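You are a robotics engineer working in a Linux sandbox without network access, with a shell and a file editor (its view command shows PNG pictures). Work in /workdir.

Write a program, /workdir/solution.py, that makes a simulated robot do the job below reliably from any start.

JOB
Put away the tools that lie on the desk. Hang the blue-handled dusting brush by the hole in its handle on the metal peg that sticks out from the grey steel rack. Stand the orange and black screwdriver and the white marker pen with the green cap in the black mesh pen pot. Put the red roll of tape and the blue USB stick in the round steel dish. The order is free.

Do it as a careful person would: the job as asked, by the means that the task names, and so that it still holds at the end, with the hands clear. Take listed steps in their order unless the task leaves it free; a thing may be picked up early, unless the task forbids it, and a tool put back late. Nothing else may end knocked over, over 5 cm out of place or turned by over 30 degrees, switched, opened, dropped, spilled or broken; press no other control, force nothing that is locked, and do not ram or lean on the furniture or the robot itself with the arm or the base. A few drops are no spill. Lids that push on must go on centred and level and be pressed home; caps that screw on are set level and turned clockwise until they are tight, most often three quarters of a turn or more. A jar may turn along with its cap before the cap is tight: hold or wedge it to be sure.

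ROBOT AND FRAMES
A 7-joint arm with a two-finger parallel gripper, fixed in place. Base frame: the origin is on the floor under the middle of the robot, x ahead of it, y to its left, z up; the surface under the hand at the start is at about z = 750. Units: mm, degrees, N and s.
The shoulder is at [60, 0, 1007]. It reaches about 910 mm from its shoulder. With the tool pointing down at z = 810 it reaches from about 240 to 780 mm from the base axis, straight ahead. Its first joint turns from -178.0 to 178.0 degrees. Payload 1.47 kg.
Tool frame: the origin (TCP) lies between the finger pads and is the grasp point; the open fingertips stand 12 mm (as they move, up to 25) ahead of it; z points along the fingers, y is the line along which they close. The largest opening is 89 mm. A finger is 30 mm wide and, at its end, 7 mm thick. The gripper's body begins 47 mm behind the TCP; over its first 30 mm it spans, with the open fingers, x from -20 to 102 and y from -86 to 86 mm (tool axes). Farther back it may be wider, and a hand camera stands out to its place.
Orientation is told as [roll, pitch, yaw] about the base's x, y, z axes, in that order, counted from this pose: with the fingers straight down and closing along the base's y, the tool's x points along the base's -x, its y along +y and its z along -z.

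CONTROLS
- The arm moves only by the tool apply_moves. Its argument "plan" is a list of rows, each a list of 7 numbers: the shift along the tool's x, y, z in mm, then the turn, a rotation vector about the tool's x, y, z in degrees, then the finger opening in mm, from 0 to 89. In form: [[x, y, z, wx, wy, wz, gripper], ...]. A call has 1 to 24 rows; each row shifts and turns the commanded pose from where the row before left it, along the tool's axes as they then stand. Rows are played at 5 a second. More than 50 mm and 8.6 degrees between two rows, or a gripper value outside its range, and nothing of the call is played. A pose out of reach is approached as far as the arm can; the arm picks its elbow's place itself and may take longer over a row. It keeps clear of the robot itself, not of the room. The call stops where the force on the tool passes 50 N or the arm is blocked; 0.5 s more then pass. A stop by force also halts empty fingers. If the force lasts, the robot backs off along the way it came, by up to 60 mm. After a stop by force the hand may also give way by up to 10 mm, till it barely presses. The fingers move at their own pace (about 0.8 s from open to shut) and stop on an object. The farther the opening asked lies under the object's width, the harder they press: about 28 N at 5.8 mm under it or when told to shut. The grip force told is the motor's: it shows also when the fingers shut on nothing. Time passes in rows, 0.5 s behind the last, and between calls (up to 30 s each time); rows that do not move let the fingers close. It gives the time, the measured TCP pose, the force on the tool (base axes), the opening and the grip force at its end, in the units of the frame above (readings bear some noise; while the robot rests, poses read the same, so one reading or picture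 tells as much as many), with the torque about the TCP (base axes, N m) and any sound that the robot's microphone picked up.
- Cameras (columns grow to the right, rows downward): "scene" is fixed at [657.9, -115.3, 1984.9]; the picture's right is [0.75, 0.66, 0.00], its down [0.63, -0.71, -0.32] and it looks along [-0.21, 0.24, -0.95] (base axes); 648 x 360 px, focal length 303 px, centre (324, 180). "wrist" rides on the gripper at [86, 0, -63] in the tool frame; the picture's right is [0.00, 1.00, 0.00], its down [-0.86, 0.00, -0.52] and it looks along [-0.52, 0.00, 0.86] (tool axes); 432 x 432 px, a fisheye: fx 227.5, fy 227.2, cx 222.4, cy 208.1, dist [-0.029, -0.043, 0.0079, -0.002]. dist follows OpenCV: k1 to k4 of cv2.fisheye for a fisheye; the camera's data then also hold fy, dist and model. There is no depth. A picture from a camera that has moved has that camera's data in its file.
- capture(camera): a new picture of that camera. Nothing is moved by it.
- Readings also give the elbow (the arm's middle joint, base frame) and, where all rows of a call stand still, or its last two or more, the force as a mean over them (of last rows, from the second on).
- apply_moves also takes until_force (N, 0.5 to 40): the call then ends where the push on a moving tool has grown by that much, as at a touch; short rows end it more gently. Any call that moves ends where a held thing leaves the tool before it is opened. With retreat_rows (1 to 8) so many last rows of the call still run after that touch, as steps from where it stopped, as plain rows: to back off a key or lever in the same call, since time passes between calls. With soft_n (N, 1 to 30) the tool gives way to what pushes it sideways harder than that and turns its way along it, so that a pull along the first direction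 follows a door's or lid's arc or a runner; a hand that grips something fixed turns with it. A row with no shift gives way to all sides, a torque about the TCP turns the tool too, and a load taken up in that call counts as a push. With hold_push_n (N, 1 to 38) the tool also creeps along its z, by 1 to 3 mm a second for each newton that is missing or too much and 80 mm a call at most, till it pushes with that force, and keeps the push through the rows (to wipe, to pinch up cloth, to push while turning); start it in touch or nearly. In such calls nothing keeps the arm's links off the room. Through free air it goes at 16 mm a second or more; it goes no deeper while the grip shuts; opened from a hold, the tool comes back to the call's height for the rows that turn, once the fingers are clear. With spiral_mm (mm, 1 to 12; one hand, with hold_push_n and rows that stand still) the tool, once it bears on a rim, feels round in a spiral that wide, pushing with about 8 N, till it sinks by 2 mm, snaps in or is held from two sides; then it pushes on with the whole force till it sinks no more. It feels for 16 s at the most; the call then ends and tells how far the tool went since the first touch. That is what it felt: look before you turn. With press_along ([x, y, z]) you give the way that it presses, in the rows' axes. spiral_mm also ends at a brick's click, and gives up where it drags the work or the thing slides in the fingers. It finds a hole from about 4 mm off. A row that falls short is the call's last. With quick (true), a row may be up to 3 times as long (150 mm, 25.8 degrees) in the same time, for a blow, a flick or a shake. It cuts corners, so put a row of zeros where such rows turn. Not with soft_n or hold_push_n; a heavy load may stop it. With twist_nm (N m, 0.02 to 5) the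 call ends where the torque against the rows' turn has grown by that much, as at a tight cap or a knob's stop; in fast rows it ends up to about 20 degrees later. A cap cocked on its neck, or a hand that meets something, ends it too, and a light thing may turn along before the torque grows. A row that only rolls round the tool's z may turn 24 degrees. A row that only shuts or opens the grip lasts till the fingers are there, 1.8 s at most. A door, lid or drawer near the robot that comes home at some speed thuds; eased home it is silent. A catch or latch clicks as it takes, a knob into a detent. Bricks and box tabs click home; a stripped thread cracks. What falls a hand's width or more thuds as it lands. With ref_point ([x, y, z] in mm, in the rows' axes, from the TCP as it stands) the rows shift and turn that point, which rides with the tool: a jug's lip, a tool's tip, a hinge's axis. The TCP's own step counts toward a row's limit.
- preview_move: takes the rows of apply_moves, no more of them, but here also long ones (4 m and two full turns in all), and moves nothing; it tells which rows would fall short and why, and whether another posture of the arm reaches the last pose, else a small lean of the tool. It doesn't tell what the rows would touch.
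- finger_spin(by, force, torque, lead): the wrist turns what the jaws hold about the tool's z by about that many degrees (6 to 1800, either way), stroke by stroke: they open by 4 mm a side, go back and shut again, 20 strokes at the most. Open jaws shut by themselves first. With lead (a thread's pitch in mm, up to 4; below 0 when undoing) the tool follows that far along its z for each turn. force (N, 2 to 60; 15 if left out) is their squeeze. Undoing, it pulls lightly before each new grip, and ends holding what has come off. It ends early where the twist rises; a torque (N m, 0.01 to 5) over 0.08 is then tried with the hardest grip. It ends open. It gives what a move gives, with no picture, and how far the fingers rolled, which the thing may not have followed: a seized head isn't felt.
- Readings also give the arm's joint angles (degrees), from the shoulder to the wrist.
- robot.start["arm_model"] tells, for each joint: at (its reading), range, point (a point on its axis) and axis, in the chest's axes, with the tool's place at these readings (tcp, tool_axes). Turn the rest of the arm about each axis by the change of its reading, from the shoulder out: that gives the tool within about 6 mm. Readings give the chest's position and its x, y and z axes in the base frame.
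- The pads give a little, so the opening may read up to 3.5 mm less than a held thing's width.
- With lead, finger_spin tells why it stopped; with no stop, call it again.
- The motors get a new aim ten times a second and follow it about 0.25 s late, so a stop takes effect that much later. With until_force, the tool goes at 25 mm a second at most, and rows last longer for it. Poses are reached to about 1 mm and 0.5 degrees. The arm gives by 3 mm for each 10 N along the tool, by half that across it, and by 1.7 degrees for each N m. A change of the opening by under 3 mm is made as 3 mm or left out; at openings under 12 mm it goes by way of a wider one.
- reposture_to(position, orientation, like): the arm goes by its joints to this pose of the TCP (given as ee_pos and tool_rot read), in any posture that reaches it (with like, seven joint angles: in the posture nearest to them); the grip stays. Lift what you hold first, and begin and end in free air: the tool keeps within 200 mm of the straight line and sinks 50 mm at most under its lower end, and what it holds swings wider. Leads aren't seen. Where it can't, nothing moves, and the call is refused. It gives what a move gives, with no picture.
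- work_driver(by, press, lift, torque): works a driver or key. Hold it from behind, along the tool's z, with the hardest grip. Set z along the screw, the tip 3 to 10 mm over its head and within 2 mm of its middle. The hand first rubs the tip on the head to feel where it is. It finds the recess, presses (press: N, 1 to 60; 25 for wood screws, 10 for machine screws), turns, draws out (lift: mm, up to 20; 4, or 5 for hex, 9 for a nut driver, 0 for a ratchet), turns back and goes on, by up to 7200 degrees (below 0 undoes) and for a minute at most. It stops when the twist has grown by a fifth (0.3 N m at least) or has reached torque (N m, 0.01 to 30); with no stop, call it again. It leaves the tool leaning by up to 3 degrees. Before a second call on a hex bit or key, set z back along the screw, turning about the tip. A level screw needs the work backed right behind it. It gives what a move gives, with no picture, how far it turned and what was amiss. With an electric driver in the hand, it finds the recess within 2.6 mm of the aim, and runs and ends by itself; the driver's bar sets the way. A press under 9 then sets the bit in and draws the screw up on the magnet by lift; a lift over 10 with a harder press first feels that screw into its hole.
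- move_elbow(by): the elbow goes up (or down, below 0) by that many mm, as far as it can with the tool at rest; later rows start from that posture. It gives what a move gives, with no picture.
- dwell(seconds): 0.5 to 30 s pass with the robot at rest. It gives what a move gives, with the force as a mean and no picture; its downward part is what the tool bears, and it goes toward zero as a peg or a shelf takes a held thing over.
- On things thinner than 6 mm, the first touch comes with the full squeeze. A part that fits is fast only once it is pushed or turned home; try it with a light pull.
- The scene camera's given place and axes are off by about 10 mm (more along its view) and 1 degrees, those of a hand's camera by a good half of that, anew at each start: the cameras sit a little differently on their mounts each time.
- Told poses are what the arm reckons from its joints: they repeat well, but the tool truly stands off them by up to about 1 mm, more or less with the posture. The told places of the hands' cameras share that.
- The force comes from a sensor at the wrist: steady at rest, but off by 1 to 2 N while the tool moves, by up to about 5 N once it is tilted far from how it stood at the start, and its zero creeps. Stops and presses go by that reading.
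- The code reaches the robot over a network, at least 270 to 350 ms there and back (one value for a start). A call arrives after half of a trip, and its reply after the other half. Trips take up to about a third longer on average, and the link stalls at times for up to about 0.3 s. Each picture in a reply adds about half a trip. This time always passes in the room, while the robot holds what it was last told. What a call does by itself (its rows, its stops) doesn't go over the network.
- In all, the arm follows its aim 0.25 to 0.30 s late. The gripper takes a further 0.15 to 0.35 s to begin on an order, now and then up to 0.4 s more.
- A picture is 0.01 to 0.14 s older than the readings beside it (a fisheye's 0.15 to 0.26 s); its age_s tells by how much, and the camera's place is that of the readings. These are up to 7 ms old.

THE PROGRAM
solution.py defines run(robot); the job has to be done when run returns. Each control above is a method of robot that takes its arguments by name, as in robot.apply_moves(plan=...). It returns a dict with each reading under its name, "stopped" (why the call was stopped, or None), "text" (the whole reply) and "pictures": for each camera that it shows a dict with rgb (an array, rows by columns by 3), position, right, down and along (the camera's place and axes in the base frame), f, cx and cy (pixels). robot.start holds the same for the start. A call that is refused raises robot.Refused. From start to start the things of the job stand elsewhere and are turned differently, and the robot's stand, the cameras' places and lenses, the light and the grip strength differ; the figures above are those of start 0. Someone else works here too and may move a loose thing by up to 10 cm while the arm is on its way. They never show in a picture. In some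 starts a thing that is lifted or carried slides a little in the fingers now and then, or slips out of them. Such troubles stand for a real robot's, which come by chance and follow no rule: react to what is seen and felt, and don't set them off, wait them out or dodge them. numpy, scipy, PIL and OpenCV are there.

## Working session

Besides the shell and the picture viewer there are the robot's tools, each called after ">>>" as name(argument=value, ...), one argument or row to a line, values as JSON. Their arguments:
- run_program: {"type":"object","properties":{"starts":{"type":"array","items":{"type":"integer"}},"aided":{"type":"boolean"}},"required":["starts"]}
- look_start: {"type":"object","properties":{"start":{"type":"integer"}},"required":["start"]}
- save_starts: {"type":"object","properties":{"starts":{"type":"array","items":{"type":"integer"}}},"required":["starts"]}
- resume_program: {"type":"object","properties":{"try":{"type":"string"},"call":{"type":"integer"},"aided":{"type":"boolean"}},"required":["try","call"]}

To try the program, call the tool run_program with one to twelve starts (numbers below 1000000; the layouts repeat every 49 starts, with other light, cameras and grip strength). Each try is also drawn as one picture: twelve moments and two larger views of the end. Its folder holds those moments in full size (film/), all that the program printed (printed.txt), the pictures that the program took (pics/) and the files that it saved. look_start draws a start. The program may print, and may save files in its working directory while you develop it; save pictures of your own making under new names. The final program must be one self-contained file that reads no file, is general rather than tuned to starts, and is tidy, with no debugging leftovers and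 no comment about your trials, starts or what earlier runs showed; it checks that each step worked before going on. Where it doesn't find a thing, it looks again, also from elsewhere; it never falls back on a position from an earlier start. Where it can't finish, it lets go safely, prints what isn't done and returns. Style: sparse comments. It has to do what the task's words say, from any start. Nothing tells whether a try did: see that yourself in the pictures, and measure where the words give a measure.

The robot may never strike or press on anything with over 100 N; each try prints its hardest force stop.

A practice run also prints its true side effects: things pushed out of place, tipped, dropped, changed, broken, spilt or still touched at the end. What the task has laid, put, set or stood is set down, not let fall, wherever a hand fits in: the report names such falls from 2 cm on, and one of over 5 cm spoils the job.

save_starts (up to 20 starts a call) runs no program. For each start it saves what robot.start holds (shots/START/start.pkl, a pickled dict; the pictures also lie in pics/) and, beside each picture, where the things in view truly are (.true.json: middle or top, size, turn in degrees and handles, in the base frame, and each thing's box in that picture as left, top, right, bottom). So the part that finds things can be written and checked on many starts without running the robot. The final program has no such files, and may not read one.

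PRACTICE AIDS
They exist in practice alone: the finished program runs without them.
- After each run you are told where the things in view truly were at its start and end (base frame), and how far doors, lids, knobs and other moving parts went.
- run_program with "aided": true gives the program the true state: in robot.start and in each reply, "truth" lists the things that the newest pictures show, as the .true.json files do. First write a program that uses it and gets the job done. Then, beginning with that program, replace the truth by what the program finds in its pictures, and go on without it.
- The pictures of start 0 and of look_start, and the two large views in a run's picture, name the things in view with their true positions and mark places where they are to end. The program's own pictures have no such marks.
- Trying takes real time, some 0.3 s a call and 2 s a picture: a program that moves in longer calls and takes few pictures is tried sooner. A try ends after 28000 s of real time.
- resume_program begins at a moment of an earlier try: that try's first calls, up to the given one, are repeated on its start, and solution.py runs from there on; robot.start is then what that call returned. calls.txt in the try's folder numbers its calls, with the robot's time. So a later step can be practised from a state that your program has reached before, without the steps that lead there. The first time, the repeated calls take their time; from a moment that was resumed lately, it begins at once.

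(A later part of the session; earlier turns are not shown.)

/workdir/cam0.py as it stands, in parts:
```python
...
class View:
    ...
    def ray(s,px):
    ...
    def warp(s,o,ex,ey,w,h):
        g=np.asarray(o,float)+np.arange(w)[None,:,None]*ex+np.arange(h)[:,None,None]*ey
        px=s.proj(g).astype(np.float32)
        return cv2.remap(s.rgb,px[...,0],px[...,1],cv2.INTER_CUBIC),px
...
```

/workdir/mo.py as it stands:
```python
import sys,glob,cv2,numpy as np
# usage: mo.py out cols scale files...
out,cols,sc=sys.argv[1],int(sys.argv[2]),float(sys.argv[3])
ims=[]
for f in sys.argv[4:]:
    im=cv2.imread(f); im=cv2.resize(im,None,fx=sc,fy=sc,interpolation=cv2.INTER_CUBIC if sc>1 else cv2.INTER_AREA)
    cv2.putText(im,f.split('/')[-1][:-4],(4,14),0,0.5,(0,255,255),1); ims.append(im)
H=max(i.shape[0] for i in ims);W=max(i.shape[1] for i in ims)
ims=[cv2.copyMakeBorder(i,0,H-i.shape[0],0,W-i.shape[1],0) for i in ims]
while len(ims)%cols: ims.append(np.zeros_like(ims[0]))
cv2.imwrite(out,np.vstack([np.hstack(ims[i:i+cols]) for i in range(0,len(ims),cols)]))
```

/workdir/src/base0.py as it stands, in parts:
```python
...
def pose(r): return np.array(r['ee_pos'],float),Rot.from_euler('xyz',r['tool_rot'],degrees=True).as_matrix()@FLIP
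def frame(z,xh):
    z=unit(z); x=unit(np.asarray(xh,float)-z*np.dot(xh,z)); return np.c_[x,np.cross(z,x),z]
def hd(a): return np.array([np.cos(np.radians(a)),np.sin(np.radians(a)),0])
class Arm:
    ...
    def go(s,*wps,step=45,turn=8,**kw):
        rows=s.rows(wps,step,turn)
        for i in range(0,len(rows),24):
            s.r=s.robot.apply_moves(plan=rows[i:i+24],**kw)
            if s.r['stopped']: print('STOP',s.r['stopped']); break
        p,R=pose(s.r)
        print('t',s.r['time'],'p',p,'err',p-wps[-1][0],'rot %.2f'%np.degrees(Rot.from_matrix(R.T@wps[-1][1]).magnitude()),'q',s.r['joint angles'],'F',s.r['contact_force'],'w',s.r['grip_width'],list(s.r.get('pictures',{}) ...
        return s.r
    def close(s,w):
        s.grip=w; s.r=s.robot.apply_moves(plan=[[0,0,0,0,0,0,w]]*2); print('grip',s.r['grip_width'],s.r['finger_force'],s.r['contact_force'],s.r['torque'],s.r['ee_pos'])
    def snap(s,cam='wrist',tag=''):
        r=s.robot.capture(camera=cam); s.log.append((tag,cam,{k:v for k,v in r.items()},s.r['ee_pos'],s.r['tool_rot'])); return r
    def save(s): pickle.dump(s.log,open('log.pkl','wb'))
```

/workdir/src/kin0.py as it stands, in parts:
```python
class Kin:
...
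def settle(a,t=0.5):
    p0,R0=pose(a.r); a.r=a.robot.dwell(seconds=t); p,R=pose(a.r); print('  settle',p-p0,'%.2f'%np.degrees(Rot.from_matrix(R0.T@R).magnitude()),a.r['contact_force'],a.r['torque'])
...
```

View /workdir/v/a.png

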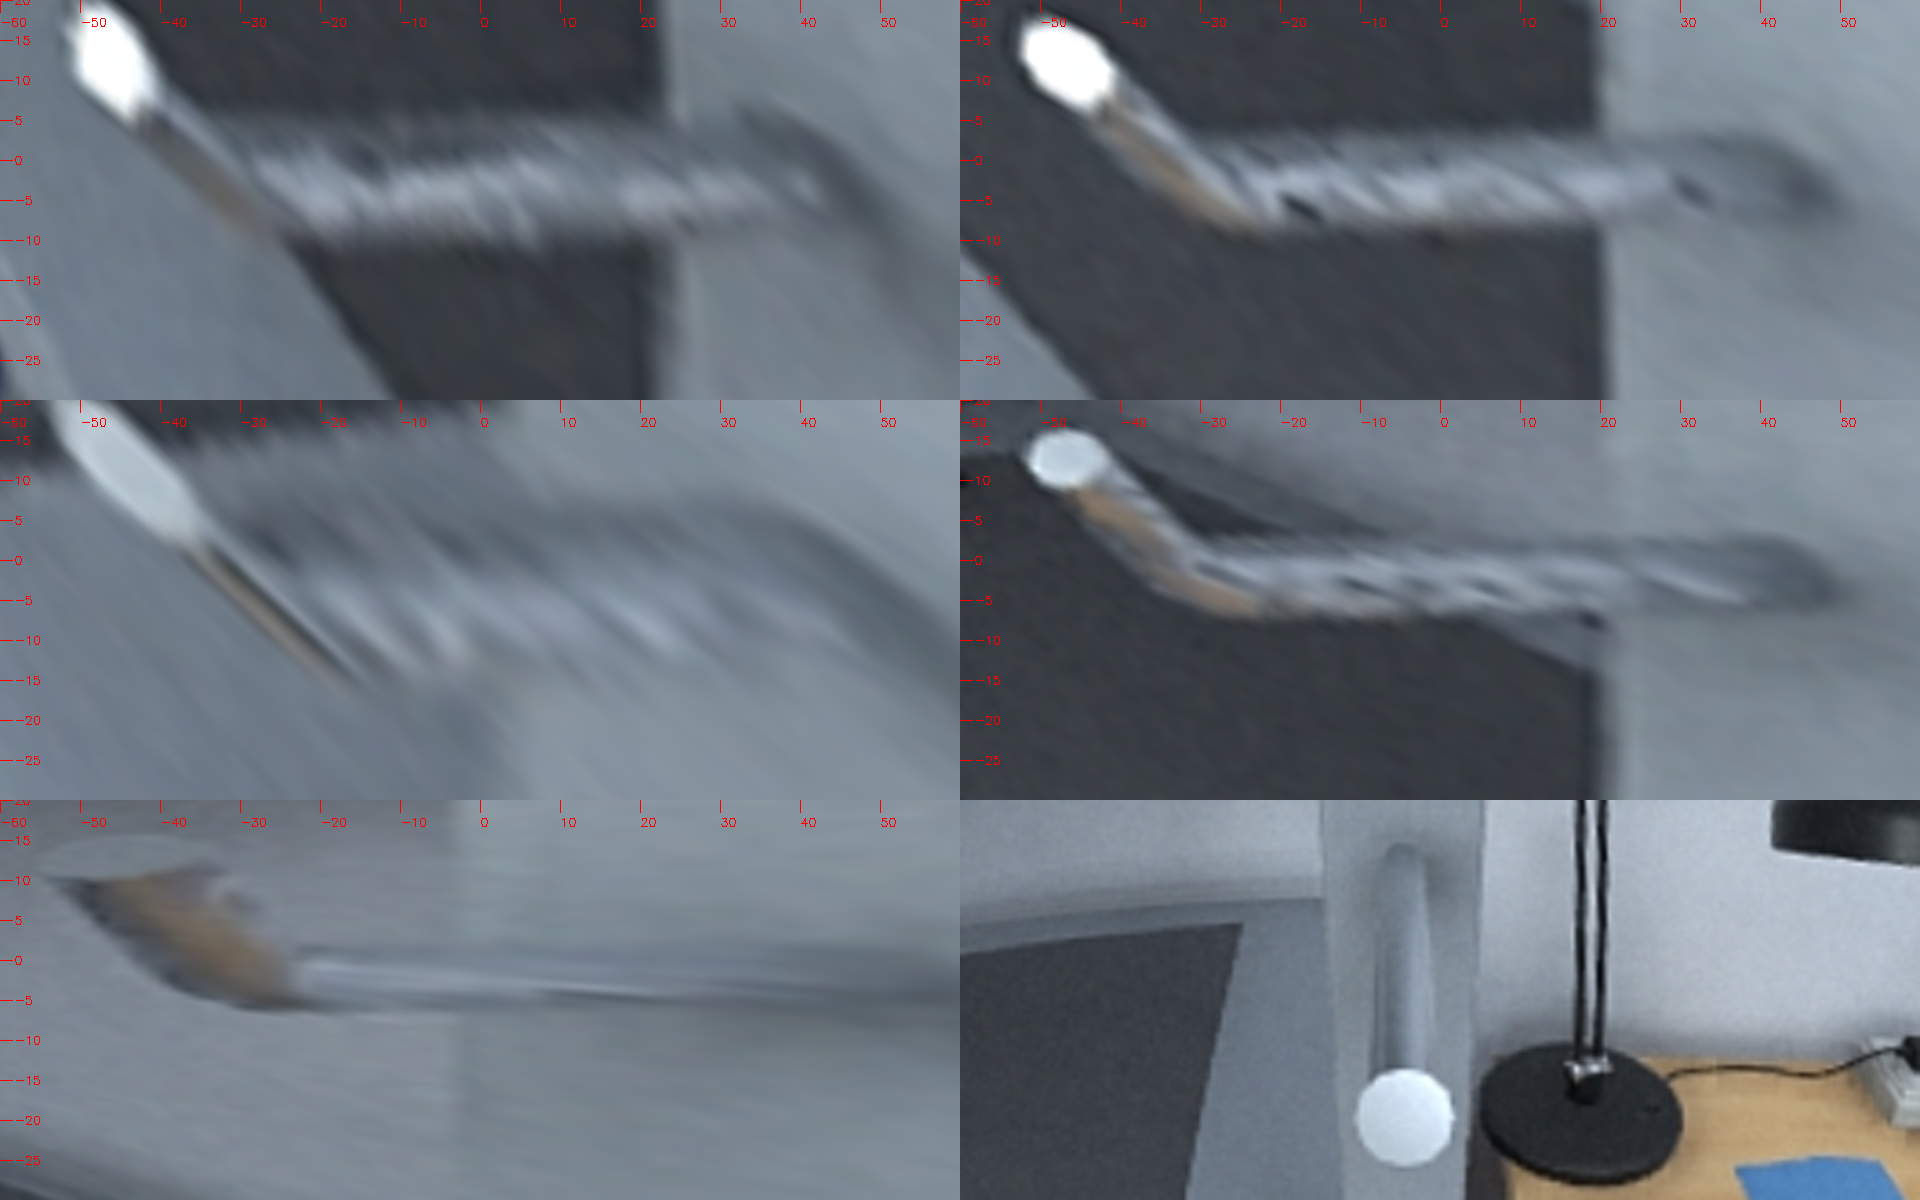

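```bash
cd /workdir; cat > src/e3.py <<'E'
def run(robot):
    a=Arm(robot); a.kin=Kin(robot.start)
    v=hd(45);u=hd(-45);peg=np.array([332,446,1124.])
    b=np.array([382,142,0.])-36*u
    a.grip=50
    a.go((b+950*Z,frame(-Z,-u)))
    a.go((b+800*Z,frame(-Z,-u)))
    a.go((b+777*Z,frame(-Z,-u)),step=15,until_force=8); settle(a); a.snap()
    a.close(0); settle(a); a.snap()
    a.go((b+850*Z,frame(-Z,-u))); settle(a); a.snap()
    a.go((b+1000*Z+50*v,frame(-Z,-u)))
    R=frame(v-Z,Z)
    a.go((b+1100*Z+50*v,R)); settle(a); a.snap()
    tip=peg+0.9*u-47.3*v+13.4*Z; hole=np.array([66,0,19])
    a.go((tip-R@hole-60*R[:,2]+40*u,R)); settle(a); a.snap()
    a.go((tip-R@hole-30*R[:,2]+25*u,R)); settle(a); a.snap()
    a.go((tip-R@hole-20*R[:,2]-25*R[:,0],R)); settle(a); a.snap()
    a.go((tip-R@hole-12*R[:,2],R)); settle(a); a.snap()
    a.save()
E
cat src/base0.py src/kin0.py src/e3.py > solution.py
```

```text
(no output)
```

>>> run_program(
  starts=[0],
)

```text
start 0: the program ran to its end; ended at 35 s after 27 calls; force stops 0; side effects: paint brush is still touched; picture: runs/006_start0/film.png
truly, at the start (base frame, mm): dusting brush middle [382.0, 142.0, 758.0], turned -45.0 degrees; rack peg top [332.0, 446.0, 1124.0], turned -45.0 degrees; cross screwdriver middle [547.0, -75.0, 765.0], turned -57.0 degrees; pen pot middle [568.0, 102.0, 799.0], turned -159.0 degrees; marker pen middle [740.0, -209.0, 759.0], turned 69.0 degrees; insulating tape middle [635.0, -15.0, 759.0], turned 80.0 degrees; steel parts dish middle [534.0, 371.0, 771.0], turned -45.0 degrees; usb stick middle [513.0, 173.0, 754.0], turned 22.0 degrees
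truly, at the end (base frame, mm): dusting brush middle [242.0, 356.0, 1076.0], turned -135.0 degrees; rack peg top [332.0, 446.0, 1124.0], turned -45.0 degrees; cross screwdriver middle [547.0, -75.0, 765.0], turned -57.0 degrees; pen pot middle [568.0, 102.0, 799.0], turned -159.0 degrees; marker pen middle [740.0, -209.0, 759.0], turned 69.0 degrees; insulating tape middle [635.0, -15.0, 759.0], turned 80.0 degrees; steel parts dish middle [534.0, 371.0, 771.0], turned -45.0 degrees; usb stick middle [513.0, 173.0, 754.0], turned 22.0 degrees; flat screwdriver middle [311.0, 637.0, 1295.0], turned -45.0 degrees; torch middle [389.0, 714.0, 1302.0], turned -33.0 degrees
{'stopped': 'NoneType', 'text': 'str', 'time': 'float', 'ee_pos': 'list', 'tool_rot': 'list', 'contact_force': 'list', 'torque': 'list', 'grip_width': 'float', 'finger_force': 'float', 'joint angles': 'list', 'elbow': 'list', 'chest position': 'list', 'chest axes': 'list', 'pictures': 'dict', 'arm_model': 'dict'}
t 2.3 p [356.7 166.7 950. ] err [ 0.16 -0.76  0.  ] rot 0.37 q [44.5, -24.8, -14.0, 143.0, -6.5, 61.6, -100.0] F [0.7, -0.2, -0.2] w 49.9 []
t 4.2 p [357.6 167.9 800.3] err [1.06 0.44 0.3 ] rot 0.37 q [45.3, -5.6, -16.3, 155.1, -3.6, 30.0, -102.9] F [0.0, -0.2, -0.1] w 49.9 []
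t 5.9 p [356.1 167.5 777. ] err [-0.44  0.04  0.  ] rot 0.28 q [45.6, -0.9, -16.3, 155.7, 0.0, 25.0, -105.7] F [0.0, -0.1, 0.1] w 49.9 []
  settle [-0.2 -0.2 -0.4] 0.00 [-0.1, -0.3, 0.0] [0.04, -0.01, 0.0]
grip 27.3 28.1 [0.1, -0.1, -0.1] [0.03, -0.01, 0.01] [356.0, 167.3, 776.6]
  settle [-0.1  0.   0. ] 0.00 [0.1, -0.2, 0.0] [0.04, 0.01, 0.01]
t 13.2 p [357.  169.  849.7] err [ 0.46  1.54 -0.3 ] rot 0.20 q [44.1, -13.9, -14.8, 152.3, -5.5, 41.4, -101.1] F [0.0, -0.1, -0.9] w 27.3 []
  settle [ 0.  -0.1  0. ] 0.00 [0.0, 0.0, -0.9] [0.03, 0.01, 0.0]
t 17.4 p [ 391.4  201.7 1000.1] err [-0.5  -1.11  0.1 ] rot 0.14 q [47.5, -17.5, -14.5, 128.8, -4.7, 68.2, -99.5] F [0.0, -0.3, -0.9] w 27.3 []
t 20.9 p [ 391.5  202.5 1100. ] err [-0.4  -0.31  0.  ] rot 0.20 q [27.7, -48.7, -0.4, 153.3, 21.8, 33.8, -31.2] F [-0.5, 0.1, -0.6] w 26.7 []
  settle [ 0.1 -0.1  0.1] 0.10 [-0.3, 0.1, -0.7] [-0.01, -0.06, -0.04]
t 24.5 p [ 254.6  311.3 1146.4] err [-0.37  0.17 -0.19] rot 0.20 q [29.0, -59.7, 23.9, 147.7, 23.7, 44.9, -4.8] F [-0.5, 0.1, -0.5] w 26.7 []
  settle [ 0.1  0.1 -0.1] 0.00 [-0.3, 0.2, -0.7] [-0.01, -0.06, -0.05]
t 27.2 p [ 259.   336.3 1125.6] err [-0.37 -0.44  0.22] rot 0.32 q [28.8, -55.1, 27.8, 148.5, 25.4, 38.9, -3.6] F [-0.1, 0.4, -0.7] w 26.7 []
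  settle [ 0.1  0.  -0.2] 0.10 [-0.3, 0.0, -0.6] [0.0, -0.05, -0.04]
t 30.0 p [ 235.1  346.6 1100.5] err [ 0.91 -0.32 -0.13] rot 0.14 q [30.5, -57.2, 32.6, 152.0, 27.1, 36.6, 0.3] F [-0.2, -0.1, -0.7] w 26.7 []
  settle [-0.1  0.3  0. ] 0.10 [-0.3, 0.2, -0.7] [-0.02, -0.05, -0.06]
t 32.8 p [ 250.3  364.  1113.4] err [-0.39  0.58  0.75] rot 0.14 q [27.5, -51.9, 33.3, 147.3, 26.0, 35.6, 0.0] F [-0.3, 0.3, -0.3] w 26.7 []
  settle [ 0.3  0.1 -0.3] 0.00 [-0.3, 0.3, -0.8] [-0.02, -0.06, -0.06]
```

```bash
cd /workdir; python3 mo.py v/b.png 4 1.15 $(ls runs/006_start0/pics/*wrist.png | sed -n 2,30p); tail -4 runs/006_start0/calls.txt; python3 - <<'E'
import cv2,glob,numpy as np
fs=sorted(glob.glob('/workdir/runs/006_start0/pics/*wrist.png'))[1:]
ims=[cv2.resize(cv2.imread(f)[100:200,175:275],None,fx=4.8,fy=4.8,interpolation=cv2.INTER_CUBIC) for f in fs]
cv2.imwrite('/workdir/v/a.png',np.vstack([np.hstack(ims[:4]),np.hstack(ims[4:8])]))
E
```

```text
24 31.6 s capture
25 32.8 s apply_moves
26 34.1 s dwell
27 34.4 s capture
```

View /workdir/v/b.png

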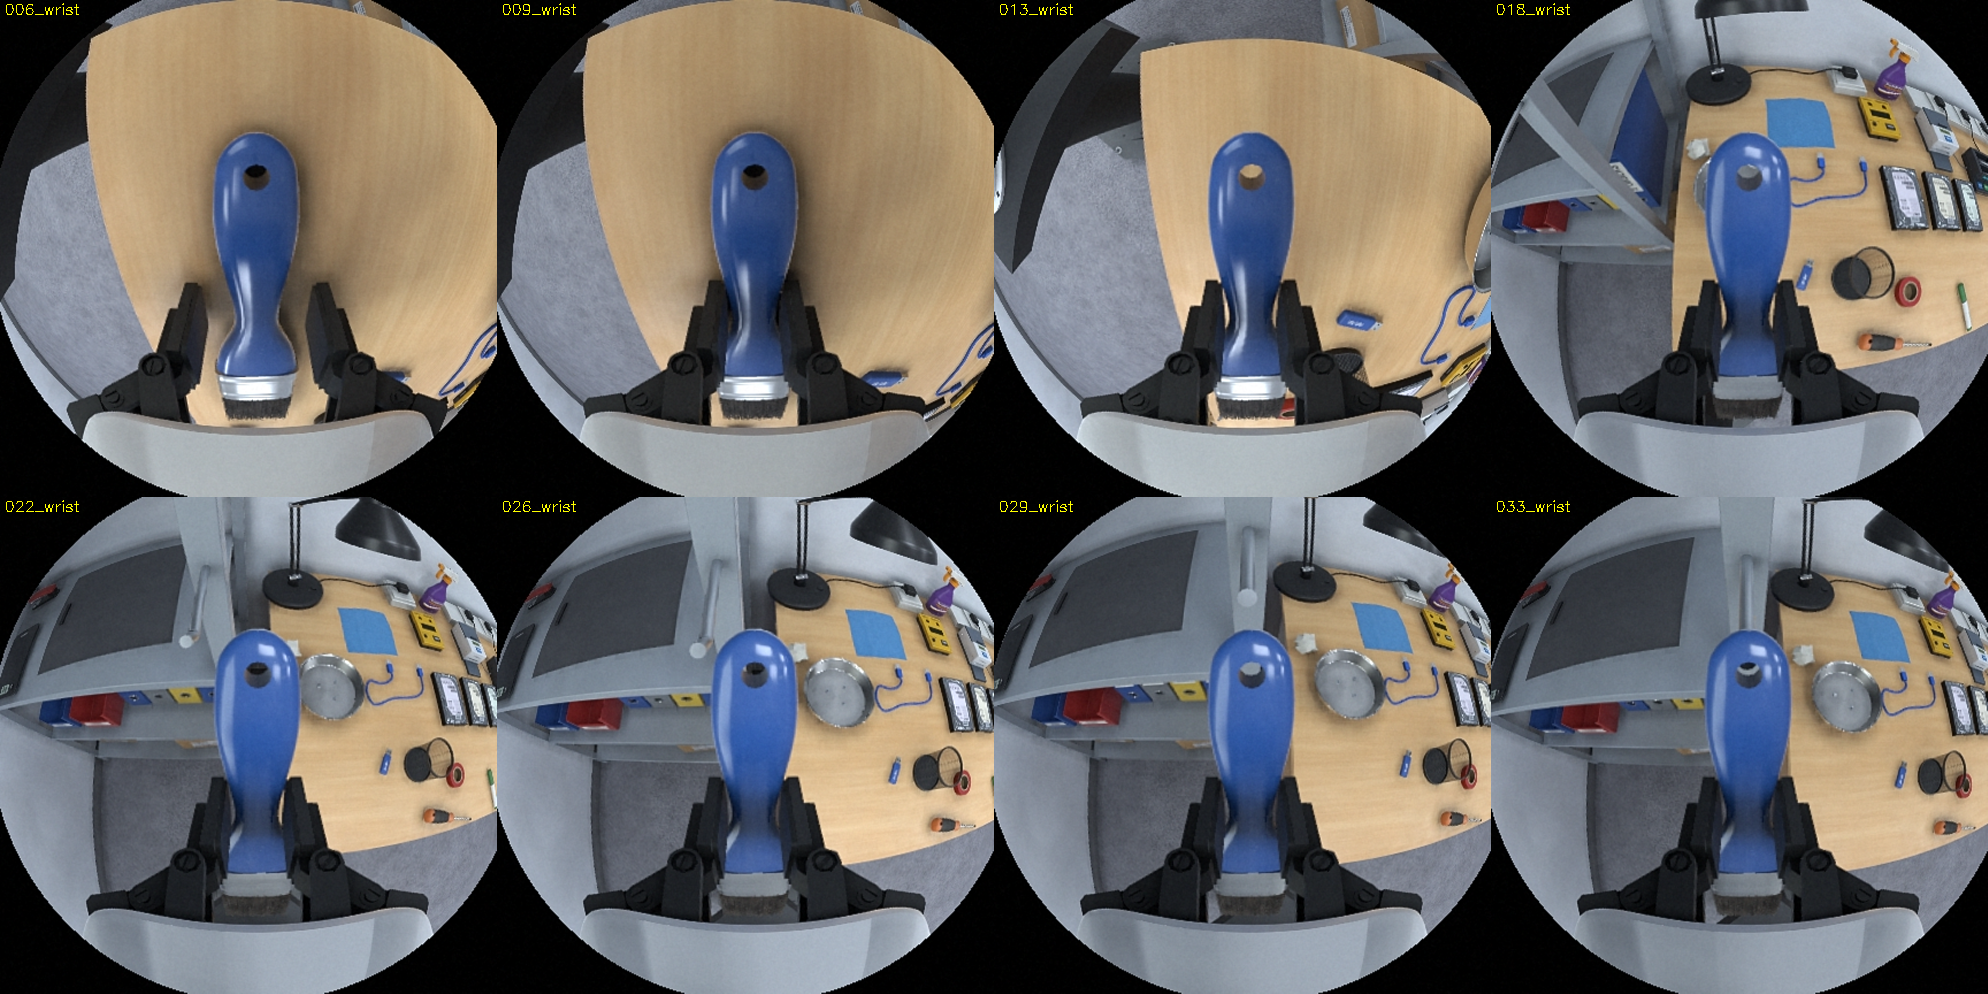

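View /workdir/v/a.png

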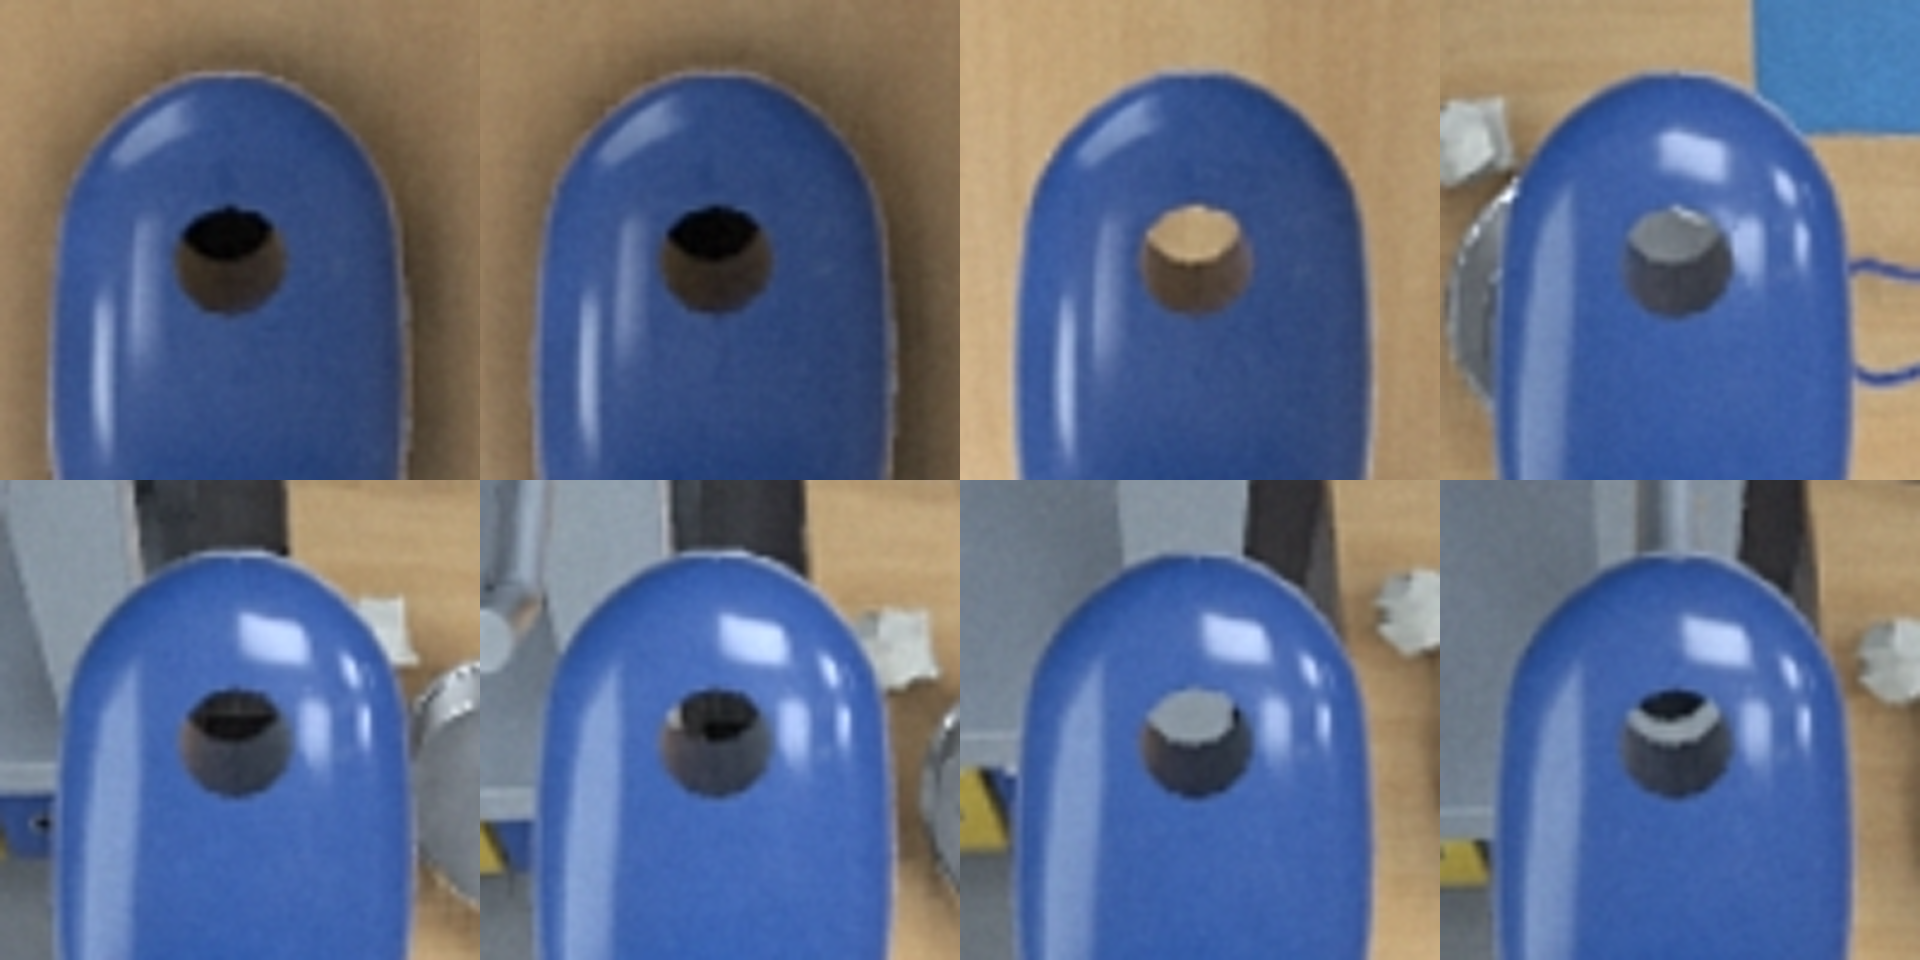

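```bash
cd /workdir; cat > t7.py <<'E'
from cam0 import *
fix=np.array([-0.14,-1.13,-8.1,0.07,0.1,0.04])
log=pickle.load(open('runs/006_start0/log.pkl','rb'))
V=[View(l[2]['pictures']['wrist'],fix) for l in log]
u=np.array([1,-1,0])/2**.5;v=np.array([1,1,0])/2**.5;Z=np.array([0,0,1.])
peg=np.array([332,446,1124.]);B=np.c_[u,v,Z]
tip=peg+0.9*u-47.3*v+13.4*Z
x=(v+Z)/2**.5;n=(v-Z)/2**.5
ims=[]
for w in V[4:7]:
    im,px=w.warp(tip-12*u+12*x,u/20,-x/20,480,480); im=im.copy(); cv2.circle(im,(240,240),80,(255,0,0),1); ims.append(im[...,::-1])
    print((w.p-tip)@np.c_[u,x,n])
l=log[7];R=Rot.from_euler('xyz',l[4],degrees=True).as_matrix()@np.diag([-1,1,-1]); p=np.array(l[3])
w=V[7]
for z in(12,19,25):
    d=w.ray(np.array([175+237/4.8,100+263/4.8]))@R; c=(w.p-p)@R; print(c,c+d*(z-c[2])/d[2],(z-c[2])/d[2]*110/4.8/227.5)
    d=w.ray(np.array([175+237/4.8,100+263/4.8]))@R; print(c+d*(z-c[2])/d[2])
cv2.imwrite('v/a.png',np.hstack(ims))
E
python3 t7.py
```

```text
[  39.8    26.23 -148.75]
[  26.07   25.9  -119.52]
[   0.86    1.38 -108.83]
[ 92.18   0.3  -70.26] [66.3   1.36 12.  ] 8.68752032747799
[66.3   1.36 12.  ]
[ 92.18   0.3  -70.26] [64.09  1.45 19.  ] 9.426780374972461
[64.09  1.45 19.  ]
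[ 92.18   0.3  -70.26] [62.21  1.53 25.  ] 10.060431844253435
[62.21  1.53 25.  ]
```

View /workdir/v/a.png

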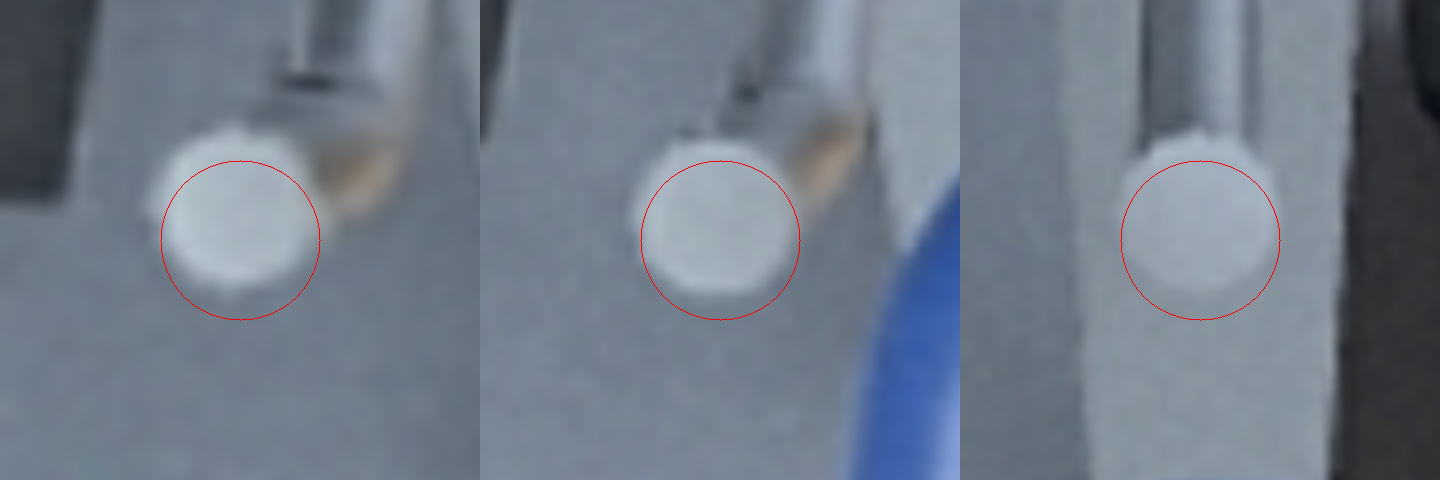

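```bash
cd /workdir; cat > src/e4.py <<'E'
def run(robot):
    r=robot.dwell(seconds=0.5)
    robot.start=r
    a=Arm(robot); a.grip=0
    v=hd(45);u=hd(-45);peg=np.array([332,446,1124.])
    R=frame(v-Z,Z)
    tip=peg+0.7*u-47.3*v+13.4*Z+1.3*R[:,0]-R[:,2]; hole=np.array([66.3,1.36,19])
    F0=np.array(r['contact_force'])
    def st(d,snap=False):
        rows=a.rows([(tip-R@hole+R@np.array(d,float),R)],step=2)+[[0,0,0,0,0,0,0]]*3
        a.r=robot.apply_moves(plan=rows); p,Rr=pose(a.r)
        print(d,'at',R.T@(p+Rr@hole-tip),'F',R.T@(np.array(a.r['contact_force'])-F0),a.r['grip_width'],a.r['stopped'])
        if snap: a.snap()
        return np.linalg.norm(np.array(a.r['contact_force'])-F0)
    for z in(-10,-8,-6,-4,-2,0,2,4,6,8):
        if st([0,0,z],z in(-8,-4,0,4,8))>6: break
    else:
        for ax in([1,0,0],[-1,0,0],[0,1,0],[0,-1,0]):
            for k in range(1,9):
                if st(np.array(ax)*k+[0,0,8])>2.5: break
            a.snap()
            st([0,0,8])
        for z in range(10,30,2):
            if st([0,0,z])>4: break
        a.snap()
    a.save()
E
cat src/base0.py src/kin0.py src/e4.py > solution.py
```

```text
(no output)
```

>>> resume_program(
  try="runs/006_start0",
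  call=27,
  aided=true,
)

```text
start 0: the program ran to its end; ended at 119 s after 57 calls; force stops 0; side effects: paint brush is still touched; picture: runs/007_start0/film.png
truly, at the start (base frame, mm): dusting brush middle [382.0, 142.0, 758.0], turned -45.0 degrees; rack peg top [332.0, 446.0, 1124.0], turned -45.0 degrees; cross screwdriver middle [547.0, -75.0, 765.0], turned -57.0 degrees; pen pot middle [568.0, 102.0, 799.0], turned -159.0 degrees; marker pen middle [740.0, -209.0, 759.0], turned 69.0 degrees; insulating tape middle [635.0, -15.0, 759.0], turned 80.0 degrees; steel parts dish middle [534.0, 371.0, 771.0], turned -45.0 degrees; usb stick middle [513.0, 173.0, 754.0], turned 22.0 degrees
truly, at the end (base frame, mm): dusting brush middle [261.0, 375.0, 1050.0], turned -136.0 degrees; rack peg top [332.0, 446.0, 1124.0], turned -45.0 degrees; cross screwdriver middle [547.0, -75.0, 765.0], turned -57.0 degrees; pen pot middle [568.0, 102.0, 799.0], turned -159.0 degrees; marker pen middle [740.0, -209.0, 759.0], turned 69.0 degrees; insulating tape middle [635.0, -15.0, 759.0], turned 80.0 degrees; steel parts dish middle [534.0, 371.0, 771.0], turned -45.0 degrees; usb stick middle [513.0, 173.0, 754.0], turned 22.0 degrees; flat screwdriver middle [311.0, 637.0, 1295.0], turned -45.0 degrees; torch middle [389.0, 714.0, 1302.0], turned -33.0 degrees; paper ball middle [548.0, 496.0, 768.0]
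15 0.41 4.23] F [-0.09  0.42 -0.51] 26.7 None
[0, 0, 6] at [0.   0.17 6.2 ] F [-0.26  0.42 -0.54] 26.7 None
[0, 0, 8] at [-0.05  0.62  8.13] F [-0.54  0.14 -0.26] 26.7 None
[1 0 8] at [-0.08  0.06  8.96] F [-3.09  1.34 -0.41] 26.7 None
[0, 0, 8] at [ 1.54 -0.83  7.29] F [ 0.08  0.28 -0.48] 26.7 None
[-1  0  8] at [-1.4   0.28  7.36] F [ 0.09  0.21 -0.19] 26.7 None
[-2  0  8] at [-2.28 -0.26  8.32] F [-0.03  0.28 -0.17] 26.7 None
[-3  0  8] at [-2.41  0.83  8.14] F [-0.03  0.28 -0.17] 26.7 None
[-4  0  8] at [-3.73 -0.2   7.38] F [ 0.14  0.14 -0.14] 26.7 None
[-5  0  8] at [-5.4  -1.    8.17] F [ 0.16  0.07 -0.26] 26.7 None
[-6  0  8] at [-6.08  0.94  8.75] F [-0.14  0.07 -0.56] 26.7 None
[-7  0  8] at [-6.92 -0.29  8.2 ] F [-0.03  0.28 -0.17] 26.7 None
[-8  0  8] at [-8.13 -0.31  7.39] F [-0.04  0.35 -0.46] 26.7 None
[0, 0, 8] at [-0.06  0.52  7.84] F [-0.06  0.28 -0.34] 26.7 None
[0 1 8] at [-0.15  0.56  7.72] F [ 0.04  0.28 -0.24] 26.7 None
[0 2 8] at [-0.07  2.39  8.54] F [ 0.06  0.07 -0.36] 26.7 None
[0 3 8] at [0.28 2.78 7.9 ] F [ 0.02  0.07 -0.12] 26.7 None
[0 4 8] at [0.19 3.7  8.09] F [-0.08  0.21 -0.22] 26.7 None
[0 5 8] at [0.23 5.29 8.13] F [ 0.02  0.21 -0.12] 26.7 None
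[0 6 8] at [-1.07  5.68  7.5 ] F [-0.03  0.   -0.17] 26.7 None
[0 7 8] at [0.56 6.95 7.87] F [-0.03  0.14 -0.17] 26.7 None
[0 8 8] at [0.16 8.38 8.5 ] F [-0.03  0.14 -0.17] 26.7 None
[0, 0, 8] at [-0.24 -0.04  8.8 ] F [ 0.02  0.35 -0.12] 26.7 None
[ 0 -1  8] at [-0.04 -1.15  6.97] F [ 0.09  0.21 -0.19] 26.7 None
[ 0 -2  8] at [ 0.45 -2.02  8.51] F [ 0.01  0.14 -0.41] 26.7 None
[ 0 -3  8] at [-0.53 -3.09  7.47] F [-0.08  0.21 -0.22] 26.7 None
[ 0 -4  8] at [-0.38 -3.75  7.95] F [-0.03  0.14 -0.17] 26.7 None
[ 0 -5  8] at [ 0.36 -5.53  8.4 ] F [-0.16  0.14 -0.44] 26.7 None
[ 0 -6  8] at [ 0.41 -5.35  7.85] F [-0.18  0.07 -0.32] 26.4 None
[ 0 -7  8] at [-0.4  -7.22  8.07] F [-0.16  0.14 -0.44] 26.4 None
[ 0 -8  8] at [ 0.03 -7.48  7.92] F [-0.03  0.14 -0.17] 26.4 None
[0, 0, 8] at [ 0.43 -0.37  7.75] F [-0.03 -0.14 -0.17] 26.4 None
[0, 0, 10] at [ 0.14 -0.04 10.74] F [-0.18  0.07 -0.32] 26.4 None
[0, 0, 12] at [-0.32 -0.04 12.4 ] F [-0.01  0.21 -0.29] 26.4 None
[0, 0, 14] at [-0.12 -0.09 13.1 ] F [ 0.3  1.2 -0.4] 26.4 None
[0, 0, 16] at [ 0.13  0.13 15.66] F [ 0.35  0.57 -0.35] 26.4 None
[0, 0, 18] at [ 0.46  0.2  17.83] F [ 0.74  0.42 -0.54] 26.4 None
[0, 0, 20] at [ 0.74  0.07 19.83] F [ 3.06  1.27 -1.46] 26.4 None
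[0, 0, 22] at [ 1.24  0.06 20.71] F [ 4.44  1.2  -2.34] 26.4 None
```

```bash
cd /workdir; head -14 runs/007_start0/printed.txt; python3 - <<'E'
import cv2,glob,numpy as np
fs=sorted(glob.glob('/workdir/runs/007_start0/pics/*wrist.png'))[-10:]
print(fs)
ims=[cv2.resize(cv2.imread(f)[70:200,160:290],None,fx=3,fy=3,interpolation=cv2.INTER_CUBIC) for f in fs]
cv2.imwrite('/workdir/v/a.png',np.vstack([np.hstack(ims[:5]),np.hstack(ims[5:10])]))
E
```

```text
{'stopped': 'NoneType', 'text': 'str', 'time': 'float', 'ee_pos': 'list', 'tool_rot': 'list', 'contact_force': 'list', 'mean force': 'list', 'torque': 'list', 'grip_width': 'float', 'finger_force': 'float', 'joint angles': 'list', 'elbow': 'list', 'chest position': 'list', 'chest axes': 'list', 'truth': 'list', 'pictures': 'dict'}
[0, 0, -10] at [ -0.51  -0.15 -10.71] F [ 0.19  0.07 -0.09] 26.7 None
[0, 0, -8] at [ 0.42 -0.01 -7.24] F [ 0.04 -0.   -0.24] 26.7 None
[0, 0, -6] at [-0.35  0.45 -6.59] F [ 0.19 -0.07 -0.09] 26.7 None
[0, 0, -4] at [-0.   -0.47 -3.74] F [ 0.09  0.21 -0.19] 26.7 None
[0, 0, -2] at [ 0.08 -0.22 -2.49] F [-0.16  0.14 -0.44] 26.7 None
[0, 0, 0] at [-0.15 -0.01  0.25] F [-0.56  0.14 -0.84] 26.7 None
[0, 0, 2] at [0.05 0.13 1.73] F [-2.27  0.   -1.13] 26.7 None
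[0, 0, 4] at [0.15 0.41 4.23] F [-0.09  0.42 -0.51] 26.7 None
[0, 0, 6] at [0.   0.17 6.2 ] F [-0.26  0.42 -0.54] 26.7 None
[0, 0, 8] at [-0.05  0.62  8.13] F [-0.54  0.14 -0.26] 26.7 None
[1 0 8] at [-0.08  0.06  8.96] F [-3.09  1.34 -0.41] 26.7 None
[0, 0, 8] at [ 1.54 -0.83  7.29] F [ 0.08  0.28 -0.48] 26.7 None
[-1  0  8] at [-1.4   0.28  7.36] F [ 0.09  0.21 -0.19] 26.7 None
['/workdir/runs/007_start0/pics/039_wrist.png', '/workdir/runs/007_start0/pics/042_wrist.png', '/workdir/runs/007_start0/pics/046_wrist.png', '/workdir/runs/007_start0/pics/050_wrist.png', '/workdir/runs/007_start0/pics/053_wrist.png', '/workdir/runs/007_start0/pics/056_wrist.png', '/workdir/runs/007_start0/pics/068_wrist.png', '/workdir/runs/007_start0/pics/081_wrist.png', '/workdir/runs/007_start0/pics/093_wrist.png', '/workdir/runs/007_start0/pics/104_wrist.png']
```

View /workdir/v/a.png

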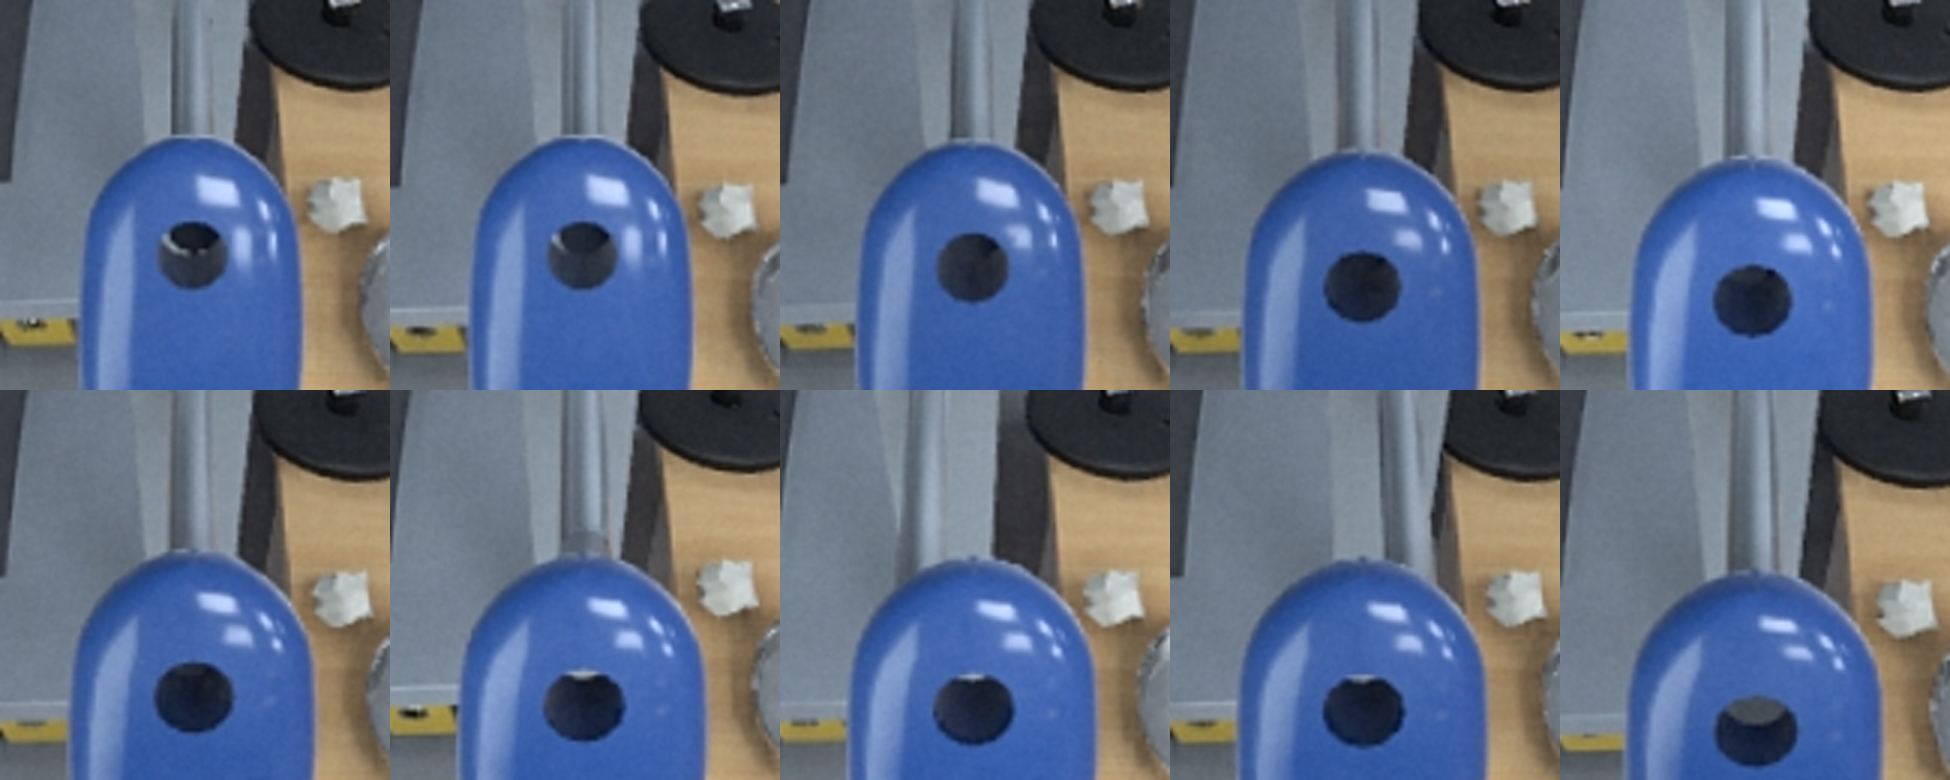

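```bash
cd /workdir; cat > src/e5.py <<'E'
def run(robot):
    a=Arm(robot); a.kin=Kin(robot.start)
    v=hd(45);u=hd(-45);peg=np.array([332,446,1124.])
    b=np.array([382,142,0.]); R=frame(-Z,-u)
    a.grip=70
    a.go((b+950*Z,R)); a.go((b+820*Z,R))
    r=robot.dwell(seconds=1); p0,R0=pose(r); c=np.zeros(3)
    for d in [[.3,0,0]]*6+[[-.3,0,0]]*6+[[0,.3,0]]*6+[[0,0,0]]*3+[[0,0,1]]*4:
        c+=d; r=robot.apply_moves(plan=[[*d,0,0,0,70]]+[[0,0,0,0,0,0,70]]*3); p,Rr=pose(r)
        print(c,R0.T@(p-p0)-c,np.degrees(Rot.from_matrix(R0.T@Rr).as_rotvec()))
    a.r=r
    def brush():
        t=[t for t in robot.capture(camera='wrist')['truth'] if t['name']=='dusting brush'][0]; return np.array([*t['centre'][:2],0]),hd(t['yaw'])
    import io,contextlib
    for s in [-115,-100,-85,-70,-62,-55,-50,-46,-42,-38,-34,-28,-20,-10,0,10,25,40,60,80,100]:
        with contextlib.redirect_stdout(io.StringIO()):
            b,d=brush(); R=frame(-Z,-d)
            a.go((b+s*d+777*Z,R),step=20); a.close(0); w=a.r['grip_width']; f=a.r['contact_force']; a.close(70)
        print(s,w,f,b[:2])
E
cat src/base0.py src/kin0.py src/e5.py > solution.py
```

```text
(no output)
```

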